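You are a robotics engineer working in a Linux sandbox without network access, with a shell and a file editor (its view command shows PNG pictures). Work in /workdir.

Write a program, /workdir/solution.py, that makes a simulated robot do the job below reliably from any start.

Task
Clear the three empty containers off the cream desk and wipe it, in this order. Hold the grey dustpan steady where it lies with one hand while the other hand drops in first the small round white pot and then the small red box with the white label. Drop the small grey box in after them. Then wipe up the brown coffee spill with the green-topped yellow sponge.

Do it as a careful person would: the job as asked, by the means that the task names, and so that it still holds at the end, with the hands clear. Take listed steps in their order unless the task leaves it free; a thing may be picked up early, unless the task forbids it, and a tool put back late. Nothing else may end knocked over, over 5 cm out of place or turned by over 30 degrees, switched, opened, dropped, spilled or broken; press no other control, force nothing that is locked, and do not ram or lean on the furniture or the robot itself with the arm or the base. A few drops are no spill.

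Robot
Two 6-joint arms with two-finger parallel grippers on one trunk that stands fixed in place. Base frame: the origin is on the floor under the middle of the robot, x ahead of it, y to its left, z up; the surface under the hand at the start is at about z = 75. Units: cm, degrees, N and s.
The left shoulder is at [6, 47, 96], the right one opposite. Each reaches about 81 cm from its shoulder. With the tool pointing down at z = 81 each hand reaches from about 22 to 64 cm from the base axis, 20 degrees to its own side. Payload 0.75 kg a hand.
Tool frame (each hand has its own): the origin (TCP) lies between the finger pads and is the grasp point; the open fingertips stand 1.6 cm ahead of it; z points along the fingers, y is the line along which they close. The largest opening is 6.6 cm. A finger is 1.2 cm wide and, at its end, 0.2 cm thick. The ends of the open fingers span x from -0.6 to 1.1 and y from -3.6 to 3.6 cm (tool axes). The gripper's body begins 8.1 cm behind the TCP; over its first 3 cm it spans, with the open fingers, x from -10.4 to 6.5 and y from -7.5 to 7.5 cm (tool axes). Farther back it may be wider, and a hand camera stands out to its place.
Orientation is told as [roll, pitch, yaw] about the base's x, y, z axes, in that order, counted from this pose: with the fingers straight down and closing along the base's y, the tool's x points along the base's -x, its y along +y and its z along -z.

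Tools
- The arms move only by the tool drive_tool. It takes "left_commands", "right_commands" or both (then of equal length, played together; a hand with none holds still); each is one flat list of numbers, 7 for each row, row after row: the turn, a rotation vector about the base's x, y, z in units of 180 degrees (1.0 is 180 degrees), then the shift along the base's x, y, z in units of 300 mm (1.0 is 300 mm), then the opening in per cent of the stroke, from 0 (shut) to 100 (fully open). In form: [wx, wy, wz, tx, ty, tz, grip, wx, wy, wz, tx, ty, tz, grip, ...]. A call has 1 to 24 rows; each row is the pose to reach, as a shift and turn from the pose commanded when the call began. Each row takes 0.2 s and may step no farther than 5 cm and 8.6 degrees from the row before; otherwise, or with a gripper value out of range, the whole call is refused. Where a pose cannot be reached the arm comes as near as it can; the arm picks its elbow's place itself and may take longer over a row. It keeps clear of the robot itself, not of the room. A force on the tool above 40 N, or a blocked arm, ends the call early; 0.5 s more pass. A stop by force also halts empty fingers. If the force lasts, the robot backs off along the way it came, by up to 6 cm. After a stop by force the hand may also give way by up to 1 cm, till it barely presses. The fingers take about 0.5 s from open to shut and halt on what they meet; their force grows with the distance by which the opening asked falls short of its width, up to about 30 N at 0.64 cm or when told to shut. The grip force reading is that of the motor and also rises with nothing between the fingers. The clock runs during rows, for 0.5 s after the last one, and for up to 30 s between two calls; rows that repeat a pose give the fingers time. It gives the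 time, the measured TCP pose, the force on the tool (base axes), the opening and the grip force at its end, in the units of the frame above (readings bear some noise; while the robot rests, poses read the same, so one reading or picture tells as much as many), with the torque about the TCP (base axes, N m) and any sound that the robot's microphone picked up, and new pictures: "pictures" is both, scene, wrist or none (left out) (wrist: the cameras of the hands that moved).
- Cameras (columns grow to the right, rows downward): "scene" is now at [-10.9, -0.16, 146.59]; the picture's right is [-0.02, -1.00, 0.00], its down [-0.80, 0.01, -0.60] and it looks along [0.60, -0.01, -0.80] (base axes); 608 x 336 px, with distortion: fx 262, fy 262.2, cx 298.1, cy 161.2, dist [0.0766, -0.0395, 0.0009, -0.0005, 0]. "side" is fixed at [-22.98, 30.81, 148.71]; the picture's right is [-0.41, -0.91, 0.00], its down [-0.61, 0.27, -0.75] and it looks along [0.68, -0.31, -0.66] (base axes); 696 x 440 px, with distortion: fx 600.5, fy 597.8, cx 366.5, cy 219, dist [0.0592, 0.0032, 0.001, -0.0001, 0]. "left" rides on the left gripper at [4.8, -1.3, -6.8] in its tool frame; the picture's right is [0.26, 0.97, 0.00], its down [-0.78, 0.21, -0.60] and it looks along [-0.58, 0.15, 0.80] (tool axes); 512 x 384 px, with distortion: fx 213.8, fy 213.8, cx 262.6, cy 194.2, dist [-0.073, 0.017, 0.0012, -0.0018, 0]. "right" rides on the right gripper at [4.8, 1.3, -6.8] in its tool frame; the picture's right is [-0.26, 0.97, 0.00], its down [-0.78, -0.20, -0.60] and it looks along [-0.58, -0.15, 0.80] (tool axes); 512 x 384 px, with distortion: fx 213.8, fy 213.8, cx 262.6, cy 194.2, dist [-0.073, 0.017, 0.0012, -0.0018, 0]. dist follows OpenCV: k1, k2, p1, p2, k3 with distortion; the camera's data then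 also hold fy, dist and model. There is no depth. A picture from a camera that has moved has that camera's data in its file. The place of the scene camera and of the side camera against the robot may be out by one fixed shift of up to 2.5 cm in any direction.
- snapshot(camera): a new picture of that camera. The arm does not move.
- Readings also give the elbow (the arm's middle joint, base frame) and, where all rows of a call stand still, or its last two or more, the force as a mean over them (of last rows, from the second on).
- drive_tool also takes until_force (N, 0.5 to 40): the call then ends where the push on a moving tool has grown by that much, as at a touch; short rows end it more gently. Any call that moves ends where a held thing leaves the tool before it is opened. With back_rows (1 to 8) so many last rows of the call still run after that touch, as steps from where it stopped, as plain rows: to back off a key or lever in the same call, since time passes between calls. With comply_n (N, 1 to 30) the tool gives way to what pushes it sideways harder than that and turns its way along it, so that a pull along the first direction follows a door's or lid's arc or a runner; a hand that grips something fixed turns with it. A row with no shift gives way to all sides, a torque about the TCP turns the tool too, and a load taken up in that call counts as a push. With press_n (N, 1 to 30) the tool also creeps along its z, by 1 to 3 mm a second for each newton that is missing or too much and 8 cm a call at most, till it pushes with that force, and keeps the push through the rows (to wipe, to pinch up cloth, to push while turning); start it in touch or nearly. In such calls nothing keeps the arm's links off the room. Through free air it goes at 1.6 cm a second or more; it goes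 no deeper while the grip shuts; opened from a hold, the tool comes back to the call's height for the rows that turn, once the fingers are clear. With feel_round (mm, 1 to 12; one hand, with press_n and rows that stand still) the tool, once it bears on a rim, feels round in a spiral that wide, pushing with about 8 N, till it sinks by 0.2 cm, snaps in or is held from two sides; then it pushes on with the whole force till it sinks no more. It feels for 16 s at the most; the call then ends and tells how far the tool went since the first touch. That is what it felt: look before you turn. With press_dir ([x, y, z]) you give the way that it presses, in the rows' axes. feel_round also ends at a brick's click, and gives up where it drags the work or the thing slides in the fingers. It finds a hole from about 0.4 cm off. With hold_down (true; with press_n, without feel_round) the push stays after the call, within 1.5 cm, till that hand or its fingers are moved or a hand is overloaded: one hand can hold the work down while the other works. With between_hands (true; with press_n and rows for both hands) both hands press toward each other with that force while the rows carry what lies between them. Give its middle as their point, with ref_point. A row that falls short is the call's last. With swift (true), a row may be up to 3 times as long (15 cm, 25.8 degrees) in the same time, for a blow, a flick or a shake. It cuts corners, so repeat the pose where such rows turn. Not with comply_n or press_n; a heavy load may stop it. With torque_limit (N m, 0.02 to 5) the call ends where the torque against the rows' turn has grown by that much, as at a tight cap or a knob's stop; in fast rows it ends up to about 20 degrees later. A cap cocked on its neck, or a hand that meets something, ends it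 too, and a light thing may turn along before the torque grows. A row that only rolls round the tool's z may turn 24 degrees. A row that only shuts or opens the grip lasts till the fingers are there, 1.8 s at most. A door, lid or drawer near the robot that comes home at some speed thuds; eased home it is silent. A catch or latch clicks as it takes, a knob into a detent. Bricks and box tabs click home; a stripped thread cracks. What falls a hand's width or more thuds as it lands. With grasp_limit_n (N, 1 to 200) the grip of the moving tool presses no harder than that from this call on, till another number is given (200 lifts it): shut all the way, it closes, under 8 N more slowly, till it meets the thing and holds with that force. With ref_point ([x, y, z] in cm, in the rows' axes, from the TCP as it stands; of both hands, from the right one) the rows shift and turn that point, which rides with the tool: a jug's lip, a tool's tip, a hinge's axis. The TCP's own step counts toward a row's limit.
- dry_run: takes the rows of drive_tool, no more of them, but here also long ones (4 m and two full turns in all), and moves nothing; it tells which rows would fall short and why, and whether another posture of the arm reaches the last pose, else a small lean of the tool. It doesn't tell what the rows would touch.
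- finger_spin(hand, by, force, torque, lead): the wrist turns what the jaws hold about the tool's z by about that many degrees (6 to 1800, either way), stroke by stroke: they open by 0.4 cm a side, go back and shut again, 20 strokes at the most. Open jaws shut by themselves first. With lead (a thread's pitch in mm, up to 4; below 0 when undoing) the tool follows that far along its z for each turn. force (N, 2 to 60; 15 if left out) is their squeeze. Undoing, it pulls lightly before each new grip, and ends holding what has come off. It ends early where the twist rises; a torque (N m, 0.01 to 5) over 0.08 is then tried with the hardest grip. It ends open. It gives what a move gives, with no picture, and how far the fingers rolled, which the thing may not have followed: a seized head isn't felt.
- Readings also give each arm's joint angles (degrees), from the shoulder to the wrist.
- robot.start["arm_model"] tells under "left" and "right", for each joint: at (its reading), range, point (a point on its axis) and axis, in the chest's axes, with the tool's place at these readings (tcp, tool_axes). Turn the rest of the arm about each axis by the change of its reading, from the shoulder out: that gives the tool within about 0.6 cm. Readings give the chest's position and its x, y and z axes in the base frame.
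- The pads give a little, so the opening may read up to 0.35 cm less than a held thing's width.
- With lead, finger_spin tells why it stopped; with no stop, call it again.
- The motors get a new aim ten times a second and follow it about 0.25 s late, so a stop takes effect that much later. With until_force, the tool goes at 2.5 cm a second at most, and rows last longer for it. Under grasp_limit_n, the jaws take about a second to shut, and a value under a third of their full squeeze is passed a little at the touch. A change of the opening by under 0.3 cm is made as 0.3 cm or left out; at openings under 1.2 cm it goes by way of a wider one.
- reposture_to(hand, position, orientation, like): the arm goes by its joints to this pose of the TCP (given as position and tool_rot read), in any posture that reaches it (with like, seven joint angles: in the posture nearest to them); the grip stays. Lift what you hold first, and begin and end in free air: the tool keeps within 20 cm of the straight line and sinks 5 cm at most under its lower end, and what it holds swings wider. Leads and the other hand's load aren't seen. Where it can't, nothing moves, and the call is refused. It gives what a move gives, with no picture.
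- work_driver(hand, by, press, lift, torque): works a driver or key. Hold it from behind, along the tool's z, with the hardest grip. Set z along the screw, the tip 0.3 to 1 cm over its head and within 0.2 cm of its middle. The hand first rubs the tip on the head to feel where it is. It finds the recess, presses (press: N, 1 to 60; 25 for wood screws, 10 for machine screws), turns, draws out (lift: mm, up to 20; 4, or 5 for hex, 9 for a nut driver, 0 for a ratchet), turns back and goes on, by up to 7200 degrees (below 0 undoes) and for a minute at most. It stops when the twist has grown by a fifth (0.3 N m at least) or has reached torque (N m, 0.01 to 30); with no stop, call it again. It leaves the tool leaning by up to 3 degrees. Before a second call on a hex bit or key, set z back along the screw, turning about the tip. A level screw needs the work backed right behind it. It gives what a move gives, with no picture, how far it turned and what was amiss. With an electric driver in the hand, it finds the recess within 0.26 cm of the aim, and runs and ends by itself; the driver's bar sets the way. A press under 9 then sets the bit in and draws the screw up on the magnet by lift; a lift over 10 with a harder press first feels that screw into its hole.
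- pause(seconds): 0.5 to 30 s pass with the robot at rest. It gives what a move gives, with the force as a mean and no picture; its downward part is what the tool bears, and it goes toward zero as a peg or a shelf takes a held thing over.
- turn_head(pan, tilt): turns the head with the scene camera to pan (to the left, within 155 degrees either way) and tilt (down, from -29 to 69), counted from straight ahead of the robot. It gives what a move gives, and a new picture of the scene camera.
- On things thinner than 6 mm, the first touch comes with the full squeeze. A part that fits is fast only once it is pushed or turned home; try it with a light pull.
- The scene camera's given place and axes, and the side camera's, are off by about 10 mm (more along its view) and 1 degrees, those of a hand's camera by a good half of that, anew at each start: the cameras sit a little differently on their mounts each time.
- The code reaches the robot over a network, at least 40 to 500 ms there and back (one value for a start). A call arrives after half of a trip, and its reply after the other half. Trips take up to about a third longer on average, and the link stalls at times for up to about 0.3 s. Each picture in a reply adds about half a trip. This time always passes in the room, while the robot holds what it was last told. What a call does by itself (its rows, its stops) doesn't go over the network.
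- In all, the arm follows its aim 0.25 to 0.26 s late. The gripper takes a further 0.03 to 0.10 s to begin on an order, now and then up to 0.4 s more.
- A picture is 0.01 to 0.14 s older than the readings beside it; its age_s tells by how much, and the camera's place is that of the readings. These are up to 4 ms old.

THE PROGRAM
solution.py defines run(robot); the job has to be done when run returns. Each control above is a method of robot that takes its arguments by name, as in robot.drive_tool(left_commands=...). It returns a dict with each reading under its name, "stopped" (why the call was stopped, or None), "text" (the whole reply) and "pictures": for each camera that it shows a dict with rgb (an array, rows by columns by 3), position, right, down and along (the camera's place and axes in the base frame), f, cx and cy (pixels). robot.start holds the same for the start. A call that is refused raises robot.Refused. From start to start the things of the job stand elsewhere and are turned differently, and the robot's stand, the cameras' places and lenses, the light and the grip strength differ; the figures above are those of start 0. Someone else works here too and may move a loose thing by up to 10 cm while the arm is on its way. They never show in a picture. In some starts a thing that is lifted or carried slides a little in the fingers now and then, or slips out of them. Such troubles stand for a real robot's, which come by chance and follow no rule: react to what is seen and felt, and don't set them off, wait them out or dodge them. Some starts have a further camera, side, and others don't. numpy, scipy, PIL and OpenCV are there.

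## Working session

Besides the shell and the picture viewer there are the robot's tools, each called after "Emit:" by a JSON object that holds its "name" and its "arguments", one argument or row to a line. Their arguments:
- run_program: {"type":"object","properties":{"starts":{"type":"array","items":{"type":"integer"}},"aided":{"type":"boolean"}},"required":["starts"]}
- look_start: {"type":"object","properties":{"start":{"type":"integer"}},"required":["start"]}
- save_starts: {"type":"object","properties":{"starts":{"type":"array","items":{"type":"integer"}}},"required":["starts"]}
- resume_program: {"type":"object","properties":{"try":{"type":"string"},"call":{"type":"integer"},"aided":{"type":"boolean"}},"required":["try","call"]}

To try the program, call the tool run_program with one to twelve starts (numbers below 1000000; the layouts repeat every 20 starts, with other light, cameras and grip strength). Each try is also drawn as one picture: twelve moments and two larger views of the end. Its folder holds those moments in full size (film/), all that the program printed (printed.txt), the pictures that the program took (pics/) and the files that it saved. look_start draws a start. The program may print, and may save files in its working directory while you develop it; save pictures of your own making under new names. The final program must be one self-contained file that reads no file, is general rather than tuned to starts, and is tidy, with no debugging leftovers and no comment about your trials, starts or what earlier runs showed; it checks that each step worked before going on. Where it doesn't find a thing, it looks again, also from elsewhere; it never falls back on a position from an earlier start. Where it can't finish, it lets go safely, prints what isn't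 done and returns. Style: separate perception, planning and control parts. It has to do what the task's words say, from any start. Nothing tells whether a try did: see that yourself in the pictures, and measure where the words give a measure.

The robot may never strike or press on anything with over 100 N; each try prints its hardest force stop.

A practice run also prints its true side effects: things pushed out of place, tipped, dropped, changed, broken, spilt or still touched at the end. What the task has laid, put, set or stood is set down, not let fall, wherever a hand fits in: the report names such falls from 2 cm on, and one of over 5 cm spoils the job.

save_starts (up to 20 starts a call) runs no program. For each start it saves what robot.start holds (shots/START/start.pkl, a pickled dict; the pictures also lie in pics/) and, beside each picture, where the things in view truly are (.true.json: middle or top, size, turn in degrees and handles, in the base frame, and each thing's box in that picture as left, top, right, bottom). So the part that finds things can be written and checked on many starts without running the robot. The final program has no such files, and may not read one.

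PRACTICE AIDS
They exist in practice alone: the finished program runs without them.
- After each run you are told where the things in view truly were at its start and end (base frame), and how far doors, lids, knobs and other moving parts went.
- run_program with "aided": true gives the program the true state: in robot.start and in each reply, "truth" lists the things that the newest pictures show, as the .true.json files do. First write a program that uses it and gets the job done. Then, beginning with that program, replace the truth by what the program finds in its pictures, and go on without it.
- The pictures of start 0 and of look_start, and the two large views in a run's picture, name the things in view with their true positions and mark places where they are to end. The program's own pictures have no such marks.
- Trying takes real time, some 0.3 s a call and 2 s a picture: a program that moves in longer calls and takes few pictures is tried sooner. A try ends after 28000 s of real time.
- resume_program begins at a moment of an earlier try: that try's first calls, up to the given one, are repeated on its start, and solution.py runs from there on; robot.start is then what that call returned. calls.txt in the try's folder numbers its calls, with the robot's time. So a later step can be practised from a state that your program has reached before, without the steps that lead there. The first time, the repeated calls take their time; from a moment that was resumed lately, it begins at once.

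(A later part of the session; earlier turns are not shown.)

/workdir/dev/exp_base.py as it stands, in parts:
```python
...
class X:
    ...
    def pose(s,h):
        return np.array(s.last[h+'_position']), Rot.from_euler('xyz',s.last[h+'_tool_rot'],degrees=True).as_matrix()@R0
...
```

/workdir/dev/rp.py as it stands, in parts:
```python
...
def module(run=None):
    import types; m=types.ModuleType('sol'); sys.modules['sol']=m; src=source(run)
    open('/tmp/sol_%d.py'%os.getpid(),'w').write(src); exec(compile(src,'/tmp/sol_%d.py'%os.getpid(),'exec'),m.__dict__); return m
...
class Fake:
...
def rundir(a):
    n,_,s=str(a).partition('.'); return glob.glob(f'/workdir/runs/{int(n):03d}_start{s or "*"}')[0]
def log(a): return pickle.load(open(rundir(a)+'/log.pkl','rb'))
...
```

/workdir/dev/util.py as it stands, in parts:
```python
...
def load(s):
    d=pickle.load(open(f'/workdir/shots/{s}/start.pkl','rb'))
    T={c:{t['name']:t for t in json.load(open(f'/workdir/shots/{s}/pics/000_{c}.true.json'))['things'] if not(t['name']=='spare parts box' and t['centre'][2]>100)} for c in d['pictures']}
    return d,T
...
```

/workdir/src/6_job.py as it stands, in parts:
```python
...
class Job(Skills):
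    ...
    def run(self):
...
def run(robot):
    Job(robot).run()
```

View /workdir/view/a.png

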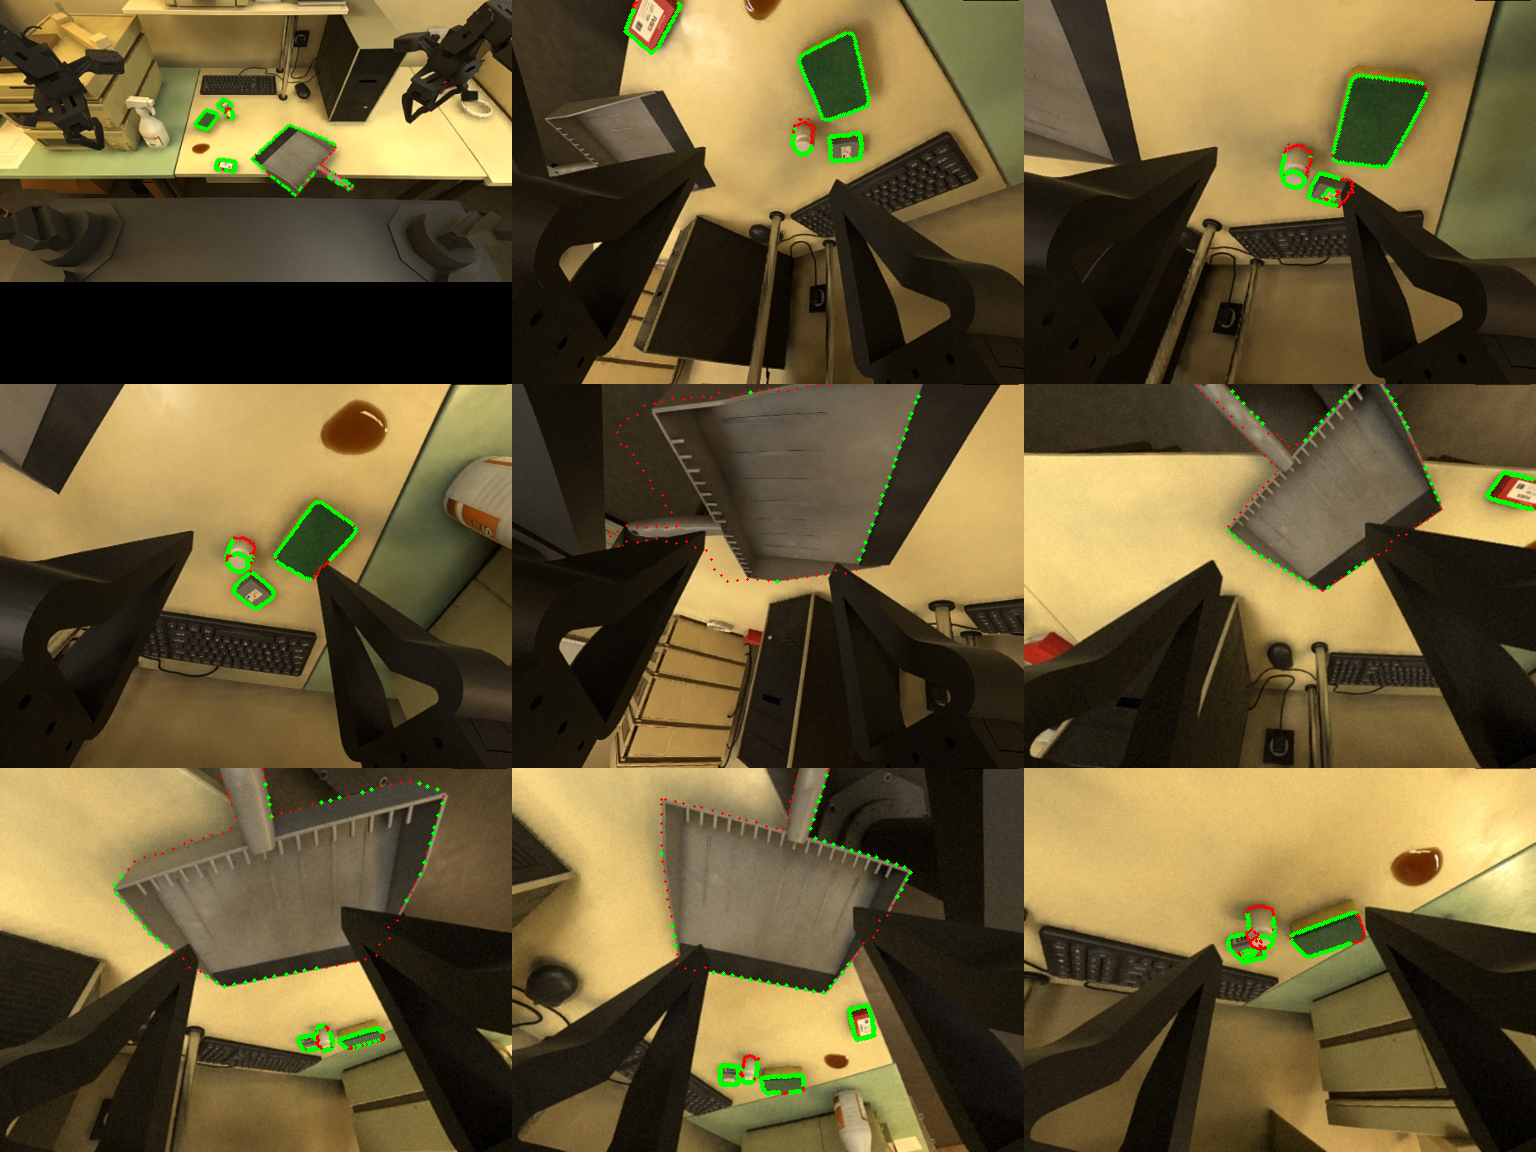

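```bash
cd /workdir && export OMP_NUM_THREADS=1 OPENBLAS_NUM_THREADS=1; (python dev/t_ba.py 20 19 18 17 > /tmp/ba.txt 2>&1 &); cat runs/020_start52/printed.txt; sed -n '/BA /,$p' runs/020_start52/trace.txt | grep -v '^    ' | grep -v 'descend<' | cut -c1-170 | head -120
```

```text
trouble white pot dustpan
belief shifted dustpan [ 6.6 -1.8  0. ]
Setback: the dustpan is not where it was.
let fall at [45.7 -3.9 84.8]
Setback: the white pot is not held.
Setback: the white pot is not where it was.
Setback: the white pot is not where it was.
Setback: the white pot is not where it was.
Setback: the white pot is not where it was.
Not done: dropping in the white pot, dropping in the red box, dropping in the grey box, wiping up the spill (too many setbacks).
calls 129 cpu 32
[23] BA 2.5s white e-0.3,-0.5,+0.0,+0 | grey  e-0.1,-0.5,+0.0,+1 | spong e-0.1,-0.3,+0.0,+0 | red b e-0.2,-0.4,+0.0,-1 | dustp e-0.3,-0.7,+0.0,+0
[23] BA 1.9s white e-0.4,-0.6,+0.0,+0 | grey  e-0.2,-0.6,+0.0,+1 | spong e-0.2,-0.4,+0.0,+0 | red b e-0.3,-0.5,+0.0,-1 | dustp e-0.3,-0.7,+0.0,+0
belief shifted dustpan [ 6.6 -1.8  0. ]
 26 r n15 t  56  55.0 -19.6  89.5 lag -0.5 -0.1  0.0 F -14 -6 1 op 6.61 g0 _t<go  
[28] place scene dustp e-0.7,-0.7,+0.0,+0 s0.94 c1.00  
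Setback: the dustpan is not where it was.
 30 r n 4 t  61  51.1 -17.3  88.2 lag -0.5 -0.5 -1.8 F -0 -1 -8 op 6.61 g0 _t<go  
 43 r n 3 t  72  52.7 -15.9  79.6 lag -0.3 -0.2  0.1 F -2 -2 3 op 2.32 g10 set_opening<grip  
 44 r n 1 t  73  52.7 -15.8  79.6 lag -0.3 -0.2 -0.4 F -5 -3 0 op 2.32 g9 hold_pan<clear  
 45 l n19 t  78  50.5   2.0  87.4 lag -0.5  0.4 -0.3 F -14 13 2 op 6.61 g0 _t<go  
[46] close left white pot ('white e-0.6,-0.6,+0.2,+0', 'vs exp', array([-0.21, -0.03,  0.22]), 0.0)
[51] close left white pot ('white e-0.7,-0.6,+0.4,+0', 'vs exp', array([-0.07, -0.01,  0.15]), 0.0)
 57 l n 3 t  89  52.1  -0.5  77.8 lag -0.3  0.3 -0.4 F -6 4 2 op 3.28 g10 set_opening<grip  
 58 l n 6 t  90  51.8  -0.2  85.6 lag -0.6  0.6 -3.5 F -0 0 -9 op 3.28 g10 rise<clear  
 59 l n 4 t  92  45.7  -4.3  84.7 lag -0.3  0.6 -3.0 F 18 -21 -5 op 3.28 g10 _t<go  
 60 l n 3 t  93  45.6  -4.3  84.8 lag -0.4  0.6 -2.8 F 18 -22 -5 op 6.58 g0 set_opening<_t  
let fall at [45.7 -3.9 84.8]
 61 l n 3 t  98  45.6  -4.4  85.0 lag -0.4  0.6 -2.7 F 15 -18 -4 op 0.06 g0 set_opening<_t  
Setback: the white pot is not held.
 62 l n 3 t 100  45.6  -4.4  85.1 lag -0.4  0.5 -2.6 F 6 -8 -5 op 6.61 g0 set_opening<recover  
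 63 l n 2 t 101  45.6  -4.3  86.3 lag -0.5  0.6 -3.4 F -0 1 -9 op 6.61 g0 rise<recover  
[64] place scene white e-0.8,-0.5,-0.0,+0 s0.85 c0.79 (5.0, 3.4, 3.4) 
 66 l n20 t 106  18.3  31.8 114.2 lag  0.1 -0.1 -0.1 F 2 -1 -8 op 6.61 g0 _t<go  
 68 l n16 t 110  42.4   5.6  92.7 lag -0.5  0.4 -0.2 F -12 14 0 op 6.61 g0 _t<go  
 70 l n11 t 113  46.5   5.7  92.7 lag -0.3  0.2 -0.2 F -20 17 -3 op 6.61 g0 _t<go  
 72 l n21 t 118  40.2   2.7  92.7 lag -0.2  0.3 -0.2 F -11 18 -2 op 6.61 g0 _t<go  
 74 l n12 t 124  44.3   1.8  87.1 lag -0.5  0.4 -0.3 F -14 14 1 op 6.61 g0 _t<go  
[75] close left white pot ('white e-0.4,-0.6,+0.1,+0', 'vs exp', array([-0.03,  0.12,  0.14]), 1.1)
[80] close left white pot None
[80] place left white e-0.6,-0.6,+0.3,+0 s0.71 c0.92 (5.0, 3.4, 3.4) 
Setback: the white pot is not where it was.
 81 l n 4 t 130  45.0   1.1  86.5 lag -0.4  0.7 -2.9 F 1 -0 -9 op 6.61 g0 rise<recover  
 84 l n18 t 134  18.4  31.7 114.1 lag  0.2 -0.2 -0.2 F 2 -2 -8 op 6.61 g0 _t<go  
 86 l n16 t 138  42.7   5.5  93.0 lag -0.5  0.4 -0.2 F -12 13 -0 op 6.61 g0 _t<go  
 88 l n11 t 141  46.6   5.5  93.0 lag -0.3  0.2 -0.2 F -20 17 -5 op 6.61 g0 _t<go  
 90 l n21 t 146  40.5   2.6  92.9 lag -0.1  0.4 -0.3 F -10 19 -3 op 6.61 g0 _t<go  
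 92 l n12 t 152  44.4   1.9  87.2 lag -0.4  0.3 -0.1 F -8 11 2 op 6.61 g0 _t<go  
[93] close left white pot None
[93] place left white e-0.6,-0.6,+0.2,+0 s0.75 c0.91 (5.0, 3.4, 3.4) 
Setback: the white pot is not where it was.
 96 l n18 t 157  18.4  31.7 114.2 lag  0.1 -0.2 -0.1 F 3 -2 -8 op 6.61 g0 _t<go  
 98 l n16 t 161  42.7   5.3  93.0 lag -0.5  0.2 -0.1 F -12 12 -1 op 6.61 g0 _t<go  
100 l n11 t 164  46.7   5.6  92.9 lag -0.3  0.2 -0.2 F -20 18 -4 op 6.61 g0 _t<go  
102 l n21 t 169  40.4   2.6  92.8 lag -0.2  0.4 -0.3 F -10 18 -3 op 6.61 g0 _t<go  
104 l n12 t 175  44.2   2.1  87.4 lag -0.3  0.1  0.2 F -1 -1 6 op 6.61 g0 _t<go  
[105] close left white pot None
[105] place left white e-0.6,-0.7,+0.3,+0 s0.73 c0.92 (5.0, 3.4, 3.4) 
Setback: the white pot is not where it was.
108 l n18 t 180  18.5  31.8 114.2 lag  0.2 -0.1 -0.1 F 3 -1 -7 op 6.61 g0 _t<go  
110 l n16 t 185  42.6   5.4  93.0 lag -0.5  0.3 -0.2 F -12 10 0 op 6.61 g0 _t<go  
112 l n11 t 188  46.6   5.5  92.9 lag -0.3  0.1 -0.2 F -19 17 -4 op 6.61 g0 _t<go  
114 l n21 t 193  40.5   2.6  93.0 lag -0.1  0.4 -0.2 F -11 19 -3 op 6.61 g0 _t<go  
116 l n12 t 198  44.1   2.0  87.1 lag -0.5  0.3 -0.2 F -12 13 2 op 6.61 g0 _t<go  
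[117] close left white pot ('white e-0.4,-0.6,+0.2,+0', 'vs exp', array([-0.1 ,  0.08,  0.17]), -0.9)
[122] close left white pot None
[122] place left white e-0.5,-0.7,+0.2,+0 s0.75 c0.92 (5.0, 3.4, 3.4) 
Setback: the white pot is not where it was.
Not done: dropping in the white pot, dropping in the red box, dropping in the grey box, wiping up the spill (too many setbacks).
123 l n 4 t 204  45.0   1.2  86.5 lag -0.4  0.6 -2.9 F 1 -0 -8 op 6.61 g0 rise<recover  
124 r n 3 t 205  52.7 -15.8  79.6 lag -0.3 -0.2 -0.4 F 0 0 1 op 3.71 g0 set_opening<let_go  
125 r n 6 t 207  52.5 -15.9  88.6 lag -0.5 -0.3 -2.3 F -1 0 -8 op 3.71 g0 rise<withdraw  
126 r n 3 t 208  52.6 -15.9  88.8 lag -0.5 -0.3 -2.1 F 9 6 -4 op 6.61 g0 set_opening<withdraw  
127 r n15 t 212  25.7 -34.4 113.2 lag  0.3  0.2  0.0 F 3 0 -7 op 6.61 g0 _t<go  
128 l n18 t 216  18.4  31.7 114.1 lag  0.2 -0.2 -0.2 F 2 -2 -8 op 6.61 g0 _t<go  
```

```bash
cd /workdir && export OMP_NUM_THREADS=1 OPENBLAS_NUM_THREADS=1; cat > /tmp/t.py <<'E'
import sys; sys.path.insert(0,'/workdir/dev')
from rp import *
for a,stop in (('20.52',105),):
    S=module(rundir(a)); fake=Fake(log(a)[:stop+1]); 
    of=S.find_small
    def fs(view,name,shapes,low,high,level=75,doubt=.01,hint=None):
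        r=of(view,name,shapes,low,high,level,doubt,hint)
        if fake.i>=74 and doubt==0.5: print(fake.i,name,r and (np.round(r.pose.p,1),round(r.pose.yaw),round(r.score,2)),'hint',np.round(hint.p,1),round(hint.yaw))
        return r
    S.find_small=fs
    try: S.run(fake)
    except End: pass
E
python /tmp/t.py; cat runs/020_start54/printed.txt; sed -n '/BA /,$p' runs/020_start54/trace.txt | grep -v '^    ' | cut -c1-190 | sed -n '/red b/,$p' | tail -n +30 | head -90
```

```text
trouble white pot dustpan
belief shifted dustpan [ 6.6 -1.8  0. ]
Setback: the dustpan is not where it was.
let fall at [45.7 -3.9 84.8]
Setback: the white pot is not held.
75 white pot (array([45.4,  1.2, 75.1]), -144, np.float64(0.83)) hint [45.5  1.  75. ] -145
80 white pot (array([45.2,  1.2, 75.3]), 33, np.float64(0.77)) hint [45.4  1.2 75.1] -144
Setback: the white pot is not where it was.
93 white pot (array([45.2,  1.2, 75.3]), 33, np.float64(0.81)) hint [45.5  1.1 75. ] -144
Setback: the white pot is not where it was.
105 white pot (array([45.1,  1.1, 75.3]), 33, np.float64(0.79)) hint [45.5  1.1 75. ] -144
Setback: the white pot is not where it was.
trouble grey box sponge
let fall at [62.4 15.7 85.1]
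Setback: the grey box is not held.
Setback: the grey box is not held.
belief shifted sponge [-3.7  2.9  0. ]
Setback: the sponge is not where it was.
Done.
calls 208 cpu 28
 55 l n 2 t 107  42.1 -10.9  85.0 lag -0.1  0.3 -0.2 F 4 -6 6 op 3.28 g10 descend<set_down  
 56 l n 1 t 108  42.0 -10.6  82.2 lag  0.1  0.3 -0.2 F 5 -6 4 op 3.28 g10 descend<set_down  
 57 l n 1 t 109  41.6 -10.6  80.8 lag -0.0  0.4 -0.3 F -3 7 5 op 3.28 g9 descend<set_down  
 58 l n 1 t 110  41.8 -10.8  80.0 lag -0.0  0.3 -0.0 F 5 -7 6 op 3.28 g10 descend<set_down  
 59 l n 1 t 111  41.6 -10.7  79.0 lag -0.2  0.3  0.0 F 5 -7 5 op 3.28 g10 descend<set_down  
 60 l n 3 t 113  41.5 -10.7  78.8 lag -0.2  0.3 -0.2 F 4 -9 4 op 4.87 g0 set_opening<let_go  
 61 l n 6 t 115  41.2 -10.3  86.4 lag -0.6  0.7 -3.7 F -2 3 -8 op 4.87 g0 rise<withdraw  
 62 l n 3 t 117  41.3 -10.4  87.0 lag -0.5  0.6 -3.0 F -2 4 -7 op 6.58 g0 set_opening<withdraw  
[63] place left white e+0.1,+0.0,+0.3,+0 s0.92 c1.00  
 65 l n 7 t 122  36.7  -0.8  84.5 lag -0.3  0.5 -2.3 F 16 -25 -4 op 6.58 g0 _t<go  
[66] close left red box ('red b e+0.7,-0.1,-0.0,-1', 'vs exp', array([ 0.28, -0.08, -0.04]), 0.2)
 67 l n 1 t 123  37.0  -1.4  84.5 lag -0.5  0.5 -1.5 F 9 -11 0 op 6.58 g0 descend<take  
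 68 l n 1 t 124  37.4  -2.0  84.3 lag -0.4  0.1  0.2 F -1 2 3 op 6.58 g0 descend<take  
 69 l n 1 t 126  37.1  -1.5  81.0 lag -0.5  0.2 -0.1 F -14 22 2 op 6.58 g0 descend<take  
 70 l n 1 t 127  37.3  -1.7  81.0 lag -0.5  0.3 -0.1 F -15 22 3 op 6.58 g0 descend<take  
[71] close left red box ('red b e+0.6,+0.0,+0.0,-1', 'vs exp', array([-0.06,  0.14,  0.08]), -0.2)
 72 l n 1 t 129  37.4  -1.9  79.9 lag -0.3  0.0  0.5 F 3 -6 5 op 6.58 g0 descend<take  
 73 l n 1 t 130  37.4  -1.6  78.1 lag -0.2  0.2  0.4 F 4 -5 5 op 6.58 g0 descend<take  
 74 l n 1 t 131  37.1  -1.4  76.5 lag -0.3  0.6  0.0 F -11 18 4 op 6.58 g0 descend<take  
 75 l n 1 t 132  37.1  -1.9  76.5 lag -0.4  0.6 -0.1 F -8 14 4 op 6.58 g0 descend<take  
 76 l n 3 t 136  37.1  -2.0  76.4 lag -0.4  0.5 -0.2 F -1 1 4 op 3.42 g10 set_opening<grip  
 77 l n 6 t 138  36.9  -1.8  84.7 lag -0.6  0.7 -3.0 F -2 4 -9 op 3.42 g10 rise<clear  
 78 l n 8 t 140  36.6 -15.3  89.5 lag -0.1  0.5 -0.7 F -11 24 1 op 3.42 g10 _t<go  
 79 l n 2 t 142  36.9 -16.0  85.9 lag  0.0  0.3 -0.1 F 4 -8 6 op 3.42 g9 descend<set_down  
 80 l n 1 t 143  36.7 -15.8  83.1 lag -0.0  0.3 -0.2 F 3 -7 6 op 3.42 g10 descend<set_down  
 81 l n 1 t 144  36.6 -15.8  82.1 lag -0.1  0.3  0.0 F 3 -7 5 op 3.42 g9 descend<set_down  
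 82 l n 1 t 145  36.7 -15.7  80.5 lag -0.2  0.3 -0.2 F -6 11 4 op 3.42 g10 descend<set_down  
 83 l n 1 t 146  36.8 -15.6  79.7 lag -0.1  0.5 -0.4 F -4 10 5 op 3.42 g9 descend<set_down  
 84 l n 3 t 148  36.8 -15.7  79.7 lag -0.1  0.4 -0.4 F 5 -10 5 op 5.01 g0 set_opening<let_go  
 85 l n 6 t 150  36.6 -15.4  87.0 lag -0.2  0.7 -4.0 F -1 3 -9 op 5.01 g0 rise<withdraw  
 86 l n 3 t 152  36.7 -15.5  87.4 lag -0.2  0.6 -3.6 F -2 5 -9 op 6.61 g0 set_opening<withdraw  
[87] place left red b e+0.7,-1.4,+0.3,+0 s0.46 c0.54  
 88 r n 3 t 155  22.4 -23.6  80.2 lag -0.4 -0.4  0.5 F -1 1 -2 op 3.75 g0 set_opening<let_go  
 89 r n 6 t 157  22.4 -23.7  91.2 lag -0.4 -0.6 -0.4 F 1 1 -9 op 3.75 g0 rise<withdraw  
 90 r n 3 t 158  22.4 -23.7  91.3 lag -0.4 -0.5 -0.3 F 1 2 -8 op 6.61 g0 set_opening<withdraw  
 91 r n11 t 162  24.8 -35.2 113.5 lag  0.2 -0.3  0.1 F 2 3 -8 op 6.61 g0 _t<go  
 93 l n16 t 167  61.2  17.3  84.7 lag -0.6  0.1 -2.6 F 26 -17 -5 op 6.61 g0 _t<go  
[94] close left grey box ('grey  e+0.7,-0.3,+0.3,-0', 'vs exp', array([-0.16, -0.03,  0.33]), 0.2)
 95 l n 1 t 169  62.0  17.5  85.1 lag -0.8  0.4 -2.2 F -1 0 -4 op 6.61 g0 descend<take  
 96 l n 1 t 170  62.7  17.2  85.5 lag -0.6  0.3 -0.3 F -17 11 2 op 6.61 g0 descend<take  
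 97 l n 1 t 171  62.6  17.2  82.2 lag -0.7  0.4 -0.5 F -21 14 3 op 6.61 g0 descend<take  
 98 l n 1 t 172  62.8  17.1  82.0 lag -0.7  0.3 -0.5 F -24 17 2 op 6.61 g0 descend<take  
[99] close left grey box ('grey  e+0.5,-0.2,+0.3,-0', 'vs exp', array([-0.14,  0.11, -0.02]), -0.1)
100 l n 1 t 174  63.1  17.0  80.5 lag -0.6  0.1 -0.4 F -12 6 5 op 6.61 g0 descend<take  
101 l n 1 t 176  63.4  17.2  79.2 lag -0.5  0.0 -0.3 F -12 8 4 op 6.61 g0 descend<take  
102 l n 1 t 177  63.4  17.3  78.0 lag -0.6  0.1 -0.3 F -18 11 4 op 6.61 g0 descend<take  
103 l n 1 t 178  63.5  17.3  77.5 lag -0.7  0.2 -0.4 F -26 16 5 op 6.61 g0 descend<take  
104 l n 3 t 181  63.7  17.3  77.6 lag -0.5  0.2 -0.4 F -12 7 4 op 4.28 g10 set_opening<grip  
105 l n 6 t 184  63.6  17.5  85.9 lag -0.7  0.4 -3.0 F 23 -15 -2 op 4.14 g10 rise<clear  
106 l n 2 t 185  62.2  15.6  84.7 lag -0.5  0.8 -2.5 F 28 -19 -1 op 4.14 g9 _t<go  
107 l n 3 t 186  62.2  15.6  84.7 lag -0.5  0.8 -2.5 F 28 -18 -2 op 6.55 g0 set_opening<_t  
let fall at [62.4 15.7 85.1]
108 l n 3 t 192  62.1  15.5  84.6 lag -0.6  0.6 -2.6 F 12 -8 -4 op 0.06 g0 set_opening<_t  
Setback: the grey box is not held.
109 l n 3 t 194  62.2  15.5  84.7 lag -0.6  0.6 -2.5 F 14 -8 -3 op 6.55 g0 set_opening<recover  
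110 l n 1 t 195  62.0  15.6  85.5 lag -0.8  0.7 -3.6 F -3 2 -9 op 6.55 g0 rise<recover  
[111] place scene grey  e+0.6,-0.3,-0.0,+14 s0.84 c0.98  
113 l n20 t 201  18.2  32.7 113.5 lag  0.3  0.2 -0.3 F 2 0 -10 op 6.55 g0 _t<go  
115 l n18 t 207  58.4  19.3  92.2 lag -0.5  0.1 -0.1 F -27 13 -5 op 6.55 g0 _t<go  
117 l n 8 t 210  58.4  23.9  88.6 lag -0.5 -0.1 -2.0 F 24 -8 -3 op 6.55 g0 _t<go  
119 l n18 t 215  54.4  15.6  90.3 lag -0.3  0.5 -0.3 F -23 19 -3 op 6.55 g0 _t<go  
121 l n14 t 222  58.9  16.6  87.3 lag -0.3  0.2 -0.0 F 8 -6 5 op 6.55 g0 _t<go  
[122] close left grey box ('grey  e+0.7,-0.3,+0.2,-0', 'vs exp', array([0.77, 0.09, 0.18]), 2.1)
123 l n 1 t 224  59.9  16.7  84.3 lag -0.8  0.4 -0.3 F -22 14 2 op 6.55 g0 descend<take  
124 l n 1 t 225  60.7  16.4  83.2 lag -0.7  0.4 -0.4 F -21 13 2 op 6.55 g0 descend<take  
125 l n 1 t 226  61.0  16.4  82.1 lag -0.6  0.4 -0.5 F -23 15 3 op 6.55 g0 descend<take  
126 l n 1 t 228  61.0  16.2  82.1 lag -0.5  0.2 -0.3 F -12 7 3 op 6.55 g0 descend<take  
127 l n 1 t 229  61.0  16.2  82.0 lag -0.4  0.0 -0.2 F -11 6 2 op 6.55 g0 descend<take  
[128] close left grey box ('grey  e+0.5,-0.4,+0.4,-0', 'vs exp', array([-0.17, -0.04,  0.17]), 0.2)
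129 l n 1 t 230  60.9  16.4  80.5 lag -0.5  0.2 -0.0 F -3 3 4 op 6.55 g0 descend<take  
130 l n 1 t 232  61.1  16.3  79.2 lag -0.7  0.2 -0.0 F 1 -1 4 op 6.55 g0 descend<take  
131 l n 1 t 233  61.2  16.4  77.6 lag -0.9  0.4 -0.3 F -13 7 6 op 6.55 g0 descend<take  
132 l n 1 t 234  61.7  16.2  77.6 lag -0.8  0.4 -0.4 F -25 17 4 op 6.55 g0 descend<take  
133 l n 3 t 237  61.8  16.1  77.7 lag -0.7  0.3 -0.3 F -10 6 2 op 4.06 g10 set_opening<grip  
134 l n 6 t 240  61.7  16.4  85.8 lag -0.8  0.6 -3.2 F 16 -10 2 op 2.58 g0 rise<clear  row 6 (left hand): the held thing left the tool; the c
Setback: the grey box is not held.
135 l n 3 t 242  61.7  16.3  85.8 lag  0.0 -0.0 -0.5 F -3 1 0 op 6.58 g0 set_opening<recover  
[136] place scene grey  e+0.9,-0.3,-0.0,+86 s0.87 c1.00  
138 l n19 t 249  18.4  32.2 114.2 lag  0.5 -0.3  0.5 F 1 -0 -10 op 6.58 g0 _t<go  
140 l n17 t 254  58.5  20.0  92.8 lag -0.0 -0.2  0.5 F -26 14 -5 op 6.58 g0 _t<go  
142 l n 8 t 257  58.3  24.8  89.2 lag -0.2 -0.1 -1.4 F 24 -8 -2 op 6.58 g0 _t<go  
144 l n18 t 262  57.2  16.8  92.7 lag  0.0  0.0  0.3 F -26 20 -5 op 6.58 g0 _t<go  
146 l n14 t 269  59.7  17.4  85.2 lag -0.2 -0.0 -2.0 F 24 -16 -3 op 6.58 g0 _t<go  
[147] close left grey box ('grey  e+0.5,-0.4,+0.2,-1', 'vs exp', array([-0.22,  0.07,  0.15]), 0.2)
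148 l n 1 t 271  60.2  17.2  85.0 lag -0.1 -0.2 -1.2 F 19 -12 -0 op 6.58 g0 descend<take  
149 l n 1 t 272  60.5  17.2  85.0 lag  0.0 -0.2  0.6 F -3 2 4 op 6.58 g0 descend<take  
150 l n 1 t 273  60.3  17.3  81.6 lag -0.3  0.0  0.2 F -20 11 3 op 6.58 g0 descend<take  
151 l n 1 t 275  60.8  17.0  81.7 lag -0.2 -0.1  0.2 F -22 12 2 op 6.58 g0 descend<take  
[152] close left grey box ('grey  e+0.3,-0.4,+0.2,-1', 'vs exp', array([-0.14, -0.01,  0.03]), -0.1)
153 l n 1 t 276  60.9  17.0  80.0 lag -0.2 -0.0  0.3 F -16 8 4 op 6.58 g0 descend<take  
```

```bash
cd /workdir && sed -n '/^153 /,$p' runs/020_start54/trace.txt | cut -c1-190 | head -50; grep -A5 'BA ' runs/020_start54/trace.txt | tail -6 | cut -c1-200; sed -n 268,296p src/4_plan.py; cat /tmp/ba.txt | cut -c1-170
```

```text
153 l n 1 t 276  60.9  17.0  80.0 lag -0.2 -0.0  0.3 F -16 8 4 op 6.58 g0 descend<take  
154 l n 1 t 278  61.0  16.9  78.7 lag -0.4  0.1  0.2 F -20 11 4 op 6.58 g0 descend<take  
155 l n 1 t 279  61.4  16.7  77.7 lag -0.4  0.1  0.2 F -21 12 4 op 6.58 g0 descend<take  
156 l n 1 t 280  61.7  16.8  77.4 lag -0.2  0.3  0.2 F -16 9 5 op 6.58 g0 descend<take  
157 l n 3 t 283  61.9  16.7  77.4 lag -0.0  0.1  0.3 F -2 2 4 op 4.06 g10 set_opening<grip  
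158 l n 6 t 286  61.6  16.8  86.0 lag -0.3  0.3 -2.7 F -2 2 -9 op 4.03 g10 rise<clear  
159 l n14 t 290  43.4 -14.1  88.4 lag  0.2  0.2  0.1 F -6 9 2 op 3.98 g10 _t<go  
161 l n 2 t 292  43.2 -14.5  84.0 lag  0.3 -0.0  0.5 F 2 -4 5 op 3.98 g10 descend<set_down  
162 l n 1 t 293  43.2 -14.3  81.4 lag  0.2 -0.0  0.5 F 0 -0 5 op 3.98 g9 descend<set_down  
163 l n 1 t 294  43.2 -14.3  80.2 lag  0.2  0.0  0.6 F 4 -7 5 op 3.98 g10 descend<set_down  
164 l n 1 t 295  43.2 -14.2  79.0 lag  0.2  0.1  0.7 F 3 -3 5 op 3.98 g10 descend<set_down  
165 l n 1 t 297  43.1 -14.3  77.9 lag  0.2  0.1  0.5 F -17 25 8 op 3.95 g11 descend<set_down  
166 l n 3 t 299  43.1 -14.2  77.6 lag  0.1  0.2  0.1 F -16 24 6 op 5.46 g0 set_opening<let_go  
167 l n 6 t 301  42.9 -14.1  85.4 lag -0.1  0.4 -3.5 F -2 3 -9 op 5.46 g0 rise<withdraw  
168 l n 3 t 303  43.0 -14.1  85.6 lag -0.0  0.3 -3.3 F -1 2 -8 op 6.55 g0 set_opening<withdraw  
[169] place left grey  e+0.1,-0.1,+0.3,-1 s0.54 c0.58  
belief shifted sponge [-3.7  2.9  0. ]
171 l n24 t 306  43.1 -12.9  84.6 lag -0.7 -25.3 -1.1 F -4 6 1 op 6.55 g0 _t<go  row 3 (left hand): the force on the tool passed its li
172 l n23 t 311  43.5  12.2  85.0 lag -0.3 -0.2 -0.8 F 18 -20 -3 op 6.55 g0 _t<go  
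[173] close left sponge None
[173] place left spong e+0.7,-0.1,+0.1,-1 s0.91 c0.66  
Setback: the sponge is not where it was.
174 l n 2 t 313  43.6  12.4  87.4 lag -0.2 -0.1 -1.4 F -3 2 -9 op 6.55 g0 rise<recover  
176 l n21 t 319  43.9  20.5  85.5 lag -0.1 -0.3 -0.4 F 15 -12 -4 op 6.55 g0 _t<go  
[177] close left sponge ('spong e+0.6,-0.1,+0.3,-2', 'vs exp', array([-0.15, -0.03,  0.24]), -0.7)
178 l n 1 t 321  44.9  20.3  85.2 lag  0.0 -0.4  1.5 F 3 -3 6 op 6.55 g0 descend<take  
179 l n 1 t 322  45.0  20.3  81.9 lag -0.3 -0.1  1.1 F -15 10 3 op 6.55 g0 descend<take  
180 l n 1 t 323  45.9  19.8  81.3 lag -0.2 -0.1  1.2 F -16 10 2 op 6.55 g0 descend<take  
181 l n 1 t 325  46.0  19.6  81.0 lag -0.1 -0.2  1.2 F -11 8 4 op 6.55 g0 descend<take  
[182] close left sponge ('spong e+0.5,-0.0,+0.4,-2', 'vs exp', array([-0.11,  0.1 ,  0.1 ]), -0.1)
183 l n 1 t 326  46.4  19.4  79.5 lag -0.3 -0.1  1.2 F -15 10 3 op 6.55 g0 descend<take  
184 l n 1 t 327  47.3  18.9  78.4 lag -0.2 -0.3  1.1 F -17 11 4 op 6.55 g0 descend<take  
185 l n 1 t 329  47.6  18.8  77.5 lag -0.4 -0.3  1.1 F -16 11 5 op 6.55 g0 descend<take  
186 l n 1 t 330  48.0  18.7  77.3 lag -0.3 -0.3  1.2 F -18 12 5 op 6.55 g0 descend<take  
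187 l n 3 t 336  48.2  18.6  77.3 lag -0.1 -0.4  1.1 F -10 8 4 op 2.30 g9 set_opening<grip  
188 l n 4 t 338  47.6  19.0  82.2 lag -0.6 -0.0 -0.9 F 2 -2 -8 op 1.88 g8 rise<wipe  
189 l n 6 t 340  34.1  17.9  82.5 lag  0.1 -0.3  0.3 F 13 -12 -5 op 1.88 g10 _t<go  
190 l n 1 t 341  34.2  18.0  81.3 lag  0.2 -0.5  1.9 F 3 -4 6 op 1.88 g9 descend<scrub  
191 l n 1 t 342  33.9  18.4  78.3 lag  0.1 -0.3  1.7 F -0 -1 6 op 1.88 g9 descend<scrub  
192 l n 1 t 343  33.9  18.4  77.4 lag -0.1 -0.2  1.6 F -5 6 8 op 1.90 g9 descend<scrub  
193 l n24 t 349  35.9  17.3  77.4 lag -0.1 -0.5  1.5 F -4 0 5 op 1.88 g9 scrub<wipe  
194 l n24 t 355  40.3  19.5  77.2 lag  0.3  0.0  1.4 F -3 6 4 op 1.88 g9 scrub<wipe  
195 l n 2 t 356  38.4  17.3  77.2 lag  0.3  0.0  1.4 F -6 9 6 op 1.88 g10 scrub<wipe  
196 l n 4 t 358  37.6  17.5  82.5 lag -0.4  0.3 -0.5 F -2 2 -9 op 1.88 g8 rise<scrub  
197 l n 5 t 360  47.7  18.5  84.1 lag -0.2 -0.2  1.1 F -18 12 0 op 1.88 g8 _t<go  
198 l n 2 t 362  48.0  18.6  80.2 lag -0.1 -0.4  1.3 F -6 4 4 op 1.88 g9 descend<set_down  
199 l n 1 t 363  48.1  18.6  79.1 lag  0.1 -0.5  1.5 F 4 -4 6 op 1.88 g9 descend<set_down  
200 l n 1 t 364  47.9  18.7  77.6 lag  0.2 -0.6  1.5 F -3 2 6 op 1.88 g9 descend<set_down  
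201 l n 1 t 365  47.9  18.7  77.5 lag  0.2 -0.6  1.6 F 5 -3 6 op 1.88 g9 descend<set_down  
202 l n 3 t 367  47.8  18.8  77.0 lag  0.1 -0.5  1.2 F 6 -4 4 op 6.55 g0 set_opening<let_go  
[23] BA 1.7s white e+0.5,-0.2,+0.0,+0 | grey  e+0.8,-0.3,+0.0,-0 | spong e+0.6,-0.1,+0.0,-1 | dustp e-0.1,-0.2,+0.0,-0 | red b e+0.4,-0.0,+0.0,-1
    5du:0.12 5re:0.09 5sp:0.06 5wh:0.14 7re:0.05 7sp:0.02 7gr:0.04 7wh:0.04 9re:0.06 9sp:0.02 9gr:0.05 9wh:0.02 11sp:0.03 11gr:0.05 11wh:0.03 13du:0.06 16du:0.03 16re:0.06 18du:0.15 20du:0.05 20sp:0.0
    scene [-1.  -0.1  0.9] [0.7 0.  0.2]
    left [ 0.1  0.  -0.3] [-0.5  0.2 -0.2] [0.4 0.1 0.2] [-4.  -2.1  0.5]
    right [0.2 0.1 0.1] [-0.3  0.2  2.6] [ 0.  -0.4 -0. ] [-3.5  0.2  1. ]
 26 r n11 t  65  22.8 -24.2  91.6 lag  0.0 -0.1  1.0 F 2 -1 7 op 6.61 g0 _t<go  
        return Grasp(path, squared.inverse(), *columns(width, opening, cost).T)

    def __getitem__(self, index):
        return Grasp(*(part[index] for part in vars(self).values()))

    def __len__(self):
        return len(self.cost)


def now_and_then(rng, count, chance, high, low=None):
    """Random numbers, by default on both sides of zero; all but a share of them are zero."""
    return rng.uniform(-high if low is None else low, high, count) * (rng.random(count) < chance)


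def container_grasps(shape, rng, count=3000):
    """Grips across a container's sides, with the fingertips just clear of the desk. Half are for tight places."""
    length, width, height = shape.size
    tilt, tight = rng.uniform(-12, 52, count), np.arange(count) % 2
    skew, lean, along, across = (now_and_then(rng, count, np.maximum(chance, 0.8 * tight) * bool(shape.period), most)
                                 for chance, most in ((0.4, 16), (0.2, 1.0), (0.4, 1.0), (0.15, 1.0)))
    quarter = rng.integers(4, size=count) if length < 5.3 else 2 * rng.integers(2, size=count)
    yaw = 90.0 * quarter if shape.period else rng.uniform(0, 360, count)
    side, extent = np.where(quarter % 2, length, width), np.where(quarter % 2, width, length)
    narrow = (rng.random(count) < 0.3 + 0.3 * tight) & (side < 4.2)
    opening = np.where(narrow, np.minimum(side + FINGER_PLAY, FULL_OPENING), FULL_OPENING)
    along, across = along * (extent / 2 - 1.3).clip(0), across * (opening - 1.0 - side) / 2
    lean *= np.degrees(2 * min(height - 0.8, 1.6) / (opening + side))       # the higher fingertip must still catch

    def tool(yaw_turned, leaning, sideways, spread):
20.40
   prior    10 max 1.0 data   82 n25 err [-0.  0.] T: 7re:4(m0.02,s0.73,c1.00) 18re:2(m0.03,s0.52,c0.54) 7sp:2(m0.04,s1.00,c1.00)
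   prior    10 max 1.0 data   63 n24 err [-0.  0.] T: 7re:3(m0.02,s0.73,c1.00) 18re:2(m0.03,s0.52,c0.54) 7sp:1(m0.04,s1.00,c1.00)
   prior    11 max 1.1 data   97 n28 err [0.1 0. ] T: 7re:4(m0.02,s0.73,c1.00) 18re:2(m0.02,s0.52,c0.54) 20gr:2(m0.08,s0.93,c1.00)
   prior    11 max 1.1 data   78 n27 err [0.  0.1] T: 7re:4(m0.02,s0.73,c1.00) 18re:3(m0.02,s0.52,c0.54) 13du:2(m0.05,s0.66,c0.80)
20.41
   prior   141 max 4.7 data  157 n29 err [-3.1  1.6] T: 13du:132(m0.16,s0.55,c0.68) 7re:8(m0.03,s0.74,c0.66) 9sp:6(m0.04,s0.97,c1.00)
   prior   140 max 4.7 data  102 n28 err [-3.1  1.6] T: 13du:131(m0.16,s0.55,c0.68) 9sp:6(m0.04,s0.97,c1.00) 7re:6(m0.03,s0.74,c0.66)
   prior   154 max 5.0 data  128 n30 err [-3.4  1.3] T: 13du:142(m0.27,s0.57,c0.78) 16du:8(m0.08,s0.62,c0.81) 16re:6(m0.03,s0.88,c0.68)
20.43
   prior    14 max 1.2 data   61 n22 err [ 0.3 -0. ] T: 13du:2(m0.04,s0.80,c0.63) 18sp:2(m0.06,s0.52,c1.00) 16du:2(m0.05,s0.97,c0.68)
   prior    14 max 1.2 data   78 n27 err [ 0.4 -0. ] T: 20sp:2(m0.03,s0.96,c1.00) 5du:2(m0.09,s0.80,c1.00) 16du:2(m0.04,s0.97,c0.68)
20.49
   prior    90 max 4.9 data  115 n28 err [0.1 0.3] T: 16du:10(m0.09,s0.88,c0.83) 22sp:6(m0.09,s0.79,c1.00) 13du:5(m0.06,s0.70,c0.60)
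   prior    96 max 5.6 data   82 n28 err [0.2 0.4] T: 18re:7(m0.04,s0.66,c1.00) 22sp:5(m0.04,s0.92,c1.00) 16du:3(m0.05,s0.95,c0.82)
20.50
   prior    22 max 1.8 data   96 n26 err [ 0.1 -0.1] T: 13du:8(m0.20,s0.53,c0.82) 7re:2(m0.04,s0.57,c1.00) 9gr:1(m0.04,s0.58,c1.00)
   prior    22 max 1.8 data   76 n25 err [ 0.1 -0.1] T: 13du:8(m0.20,s0.53,c0.82) 9gr:2(m0.04,s0.58,c1.00) 7re:1(m0.04,s0.57,c1.00)
   prior    23 max 1.8 data   91 n26 err [ 0.1 -0.2] T: 13du:10(m0.18,s0.60,c0.86) 9gr:1(m0.04,s0.62,c1.00) 7re:1(m0.03,s0.57,c1.00)
   prior    23 max 1.8 data   74 n25 err [ 0.  -0.2] T: 13du:10(m0.18,s0.60,c0.86) 9gr:2(m0.04,s0.62,c1.00) 7re:1(m0.04,s0.57,c1.00)
20.52
   prior    29 max 1.6 data  159 n32 err [-0.2 -0.5] T: 13du:6(m0.18,s0.72,c0.74) 5du:4(m0.12,s0.92,c1.00) 11re:3(m0.02,s0.62,c0.54)
   prior    28 max 1.6 data   99 n31 err [-0.3 -0.5] T: 13du:6(m0.11,s0.69,c0.72) 5du:4(m0.14,s0.93,c1.00) 11re:3(m0.02,s0.66,c0.54)
20.53
   prior    40 max 2.2 data   88 n22 err [0.4 0.3] T: 22re:9(m0.25,s0.51,c0.57) 7gr:6(m0.08,s0.86,c1.00) 13du:6(m0.07,s0.67,c0.69)
   prior    40 max 2.1 data   69 n26 err [0.4 0.3] T: 13du:5(m0.05,s0.70,c0.70) 9sp:5(m0.02,s1.00,c1.00) 18gr:4(m0.06,s0.83,c1.00)
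20.54
   prior    33 max 2.0 data  105 n25 err [ 0.6 -0.1] T: 18du:7(m0.11,s0.69,c0.59) 20du:5(m0.05,s0.76,c0.68) 22wh:4(m0.05,s0.79,c1.00)
   prior    31 max 2.0 data   82 n24 err [ 0.5 -0.1] T: 18du:7(m0.12,s0.69,c0.59) 20du:6(m0.05,s0.76,c0.68) 22wh:2(m0.04,s0.79,c1.00)
   prior    38 max 2.0 data  108 n26 err [ 0.5 -0.2] T: 18du:10(m0.15,s0.79,c0.60) 20du:6(m0.05,s0.81,c0.68) 22wh:4(m0.04,s0.78,c1.00)
   prior    37 max 2.0 data   90 n25 err [ 0.4 -0.2] T: 18du:10(m0.15,s0.79,c0.60) 20du:8(m0.05,s0.81,c0.68) 22wh:3(m0.04,s0.78,c1.00)
20.55
   prior    21 max 1.4 data   59 n20 err [ 0.5 -0.5] T: 13du:3(m0.04,s0.82,c0.71) 18du:2(m0.04,s0.71,c0.61) 20du:2(m0.06,s0.76,c0.68)
   prior    27 max 1.6 data   89 n25 err [ 0.7 -0.4] T: 13du:5(m0.04,s0.83,c0.70) 20sp:5(m0.06,s0.84,c1.00) 7re:2(m0.02,s0.53,c0.76)
```

```bash
cd /workdir && cat > /tmp/t.py <<'E'
import re,glob,numpy as np
rows=[]
for f in sorted(glob.glob('/workdir/runs/01[2-9]_*/trace.txt')+glob.glob('/workdir/runs/020_*/trace.txt')):
    stop=False
    for l in open(f):
        stop|='row ' in l and 'hand)' in l
        m=re.match(r'\s*(\d+) ([lr]) n.*lag\s+(\S+)\s+(\S+)\s+(\S+) F (\S+) (\S+) (\S+) .*descend<(\w+)',l)
        if m: rows.append((f.split('/')[-2],int(m[1]),m[2],float(m[5]),float(m[8]),m[9],stop))
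lag=np.array([r[3] for r in rows]); F=np.array([r[4] for r in rows]); st=np.array([r[6] for r in rows])
print(len(rows), 'F pct',np.percentile(F,[50,90,99,99.9]),'lag pct nostop',np.percentile(lag[~st],[50,90,99,99.9]),'after stop',np.percentile(lag[st],[10,50,90,99]))
for r in rows:
    if r[3]>1.8 or r[4]>10: print(r)
E
python /tmp/t.py; python - <<'E'
import pickle
L=pickle.load(open('/workdir/runs/020_start54/log.pkl','rb'))
for i in (134,171): print(L[i][2]['text'][:900]); print()
E
```

```text
2233 F pct [ 5.     6.     9.    20.304] lag pct nostop [0.2   0.7   1.668 2.9  ] after stop [-0.5    0.6    1.55   1.985]
('015_start21', 136, 'l', 0.9, 12.0, 'scrub', False)
('015_start21', 137, 'l', 1.1, 15.0, 'scrub', False)
('015_start23', 158, 'l', 0.6, 15.0, 'scrub', False)
('015_start23', 159, 'l', 0.7, 17.0, 'scrub', False)
('015_start24', 136, 'l', 1.0, 13.0, 'scrub', False)
('015_start24', 137, 'l', 1.1, 15.0, 'scrub', False)
('015_start25', 74, 'l', 1.9, 6.0, 'take', False)
('015_start25', 75, 'l', 1.9, 5.0, 'take', False)
('015_start25', 76, 'l', 1.9, 5.0, 'take', False)
('015_start25', 91, 'l', 2.4, 6.0, 'take', False)
('015_start25', 92, 'l', 2.6, 5.0, 'take', False)
('015_start25', 93, 'l', 2.6, 7.0, 'take', False)
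('015_start25', 94, 'l', 2.6, 6.0, 'take', False)
('015_start25', 106, 'l', 2.6, 7.0, 'take', False)
('015_start25', 107, 'l', 2.9, 7.0, 'take', False)
('015_start25', 108, 'l', 2.8, 6.0, 'take', False)
('015_start25', 109, 'l', 2.8, 5.0, 'take', False)
('015_start25', 121, 'l', 2.7, 6.0, 'take', False)
('015_start25', 122, 'l', 3.0, 7.0, 'take', False)
('015_start25', 123, 'l', 2.9, 6.0, 'take', False)
('015_start25', 124, 'l', 2.9, 5.0, 'take', False)
('015_start25', 137, 'l', 2.0, 5.0, 'take', False)
('015_start25', 138, 'l', 2.0, 5.0, 'take', False)
('015_start25', 139, 'l', 2.1, 5.0, 'take', False)
('015_start26', 157, 'l', 1.7, 14.0, 'scrub', True)
('015_start26', 158, 'l', 1.9, 17.0, 'scrub', True)
('015_start26', 159, 'l', 2.1, 21.0, 'scrub', True)
('015_start29', 133, 'l', 0.9, 18.0, 'scrub', False)
('015_start29', 134, 'l', 1.1, 21.0, 'scrub', False)
('015_start29', 135, 'l', 1.2, 24.0, 'scrub', False)
('015_start30', 154, 'l', 1.9, 12.0, 'scrub', True)
('015_start30', 155, 'l', 2.0, 14.0, 'scrub', True)
('015_start32', 136, 'l', 0.9, 13.0, 'scrub', False)
('015_start32', 137, 'l', 1.1, 14.0, 'scrub', False)
('015_start32', 138, 'l', 1.1, 15.0, 'scrub', False)
('019_start45', 59, 'l', 1.7, 15.0, 'set_down', False)
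('019_start45', 60, 'l', 2.3, 15.0, 'set_down', False)
('019_start48', 60, 'r', 0.9, 11.0, 'set_down', False)
('020_start49', 62, 'l', 1.5, 11.0, 'set_down', False)
('020_start54', 190, 'l', 1.9, 6.0, 'scrub', True)
t: 240.0
left_position: [61.69, 16.36, 85.82]
left_tool_rot: [15.0, -13.2, -45.0]
left_force: [16.1, -10.5, 2.4]
left_torque: [0.28, 0.33, 0.07]
left_opening: 2.58
left_grip_force: 0.0
left_joint angles: [32.5, 56.0, 0.0, 40.2, -12.7, 68.2, -7.7]
left_elbow: [29.8, 31.89, 107.91]
right_position: [24.69, -35.44, 114.06]
right_tool_rot: [4.6, -0.1, 33.1]
right_force: [0.3, -0.7, 1.2]
right_torque: [-0.07, 0.15, -0.02]
right_opening: 6.61
right_grip_force: 0.0
right_joint angles: [27.6, -24.1, 0.0, 98.4, 4.8, 106.1, -4.3]
right_elbow: [-0.1, -50.21, 125.79]
left joints allow a turn about the tool's z of: [160.0, -180.0]
chest position: [-0.01, 0.01, 96.0]
chest axes: [[1.0, 0.0, 0.0], [0.0, 1.0, 0.0], [0.0, 0.0, 1.0]]
head pan, tilt: [-0.1, 51.9]
stopped in row 6 (left hand): the held thing left the tool; the commanded pose is now the measured one

t: 305.9
left_position: [43.15, -12.88, 84.62]
left_tool_rot: [3.4, -33.8, -65.4]
left_force: [-4.4, 6.5, 0.8]
left_torque: [0.32, 0.12, 0.05]
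left_opening: 6.55
left_grip_force: 0.1
left_joint angles: [58.0, 63.3, 0.0, 32.3, 0.9, 50.5, -6.8]
left_elbow: [21.59, 21.98, 104.1]
right_position: [24.71, -35.41, 114.06]
right_tool_rot: [4.6, -0.2, 33.2]
right_force: [0.3, -0.4, 0.0]
right_torque: [0.04, -0.01, -0.05]
right_opening: 6.61
right_grip_force: 0.2
right_joint angles: [27.6, -24.2, 0.0, 98.4, 4.8, 106.0, -4.3]
right_elbow: [-0.1, -50.21, 125.79]
left joints allow a turn about the tool's z of: [160.0, -180.0]
chest position: [-0.01, 0.01, 96.0]
chest axes: [[1.0, 0.0, 0.0], [0.0, 1.0, 0.0], [0.0, 0.0, 1.0]]
head pan, tilt: [-0.1, 51.9]
stops so far: 1, the hardest at 40 N
stopped in row 3 (left hand): the force on the tool passed its limit at 40 N (the readings are from after the sto
```

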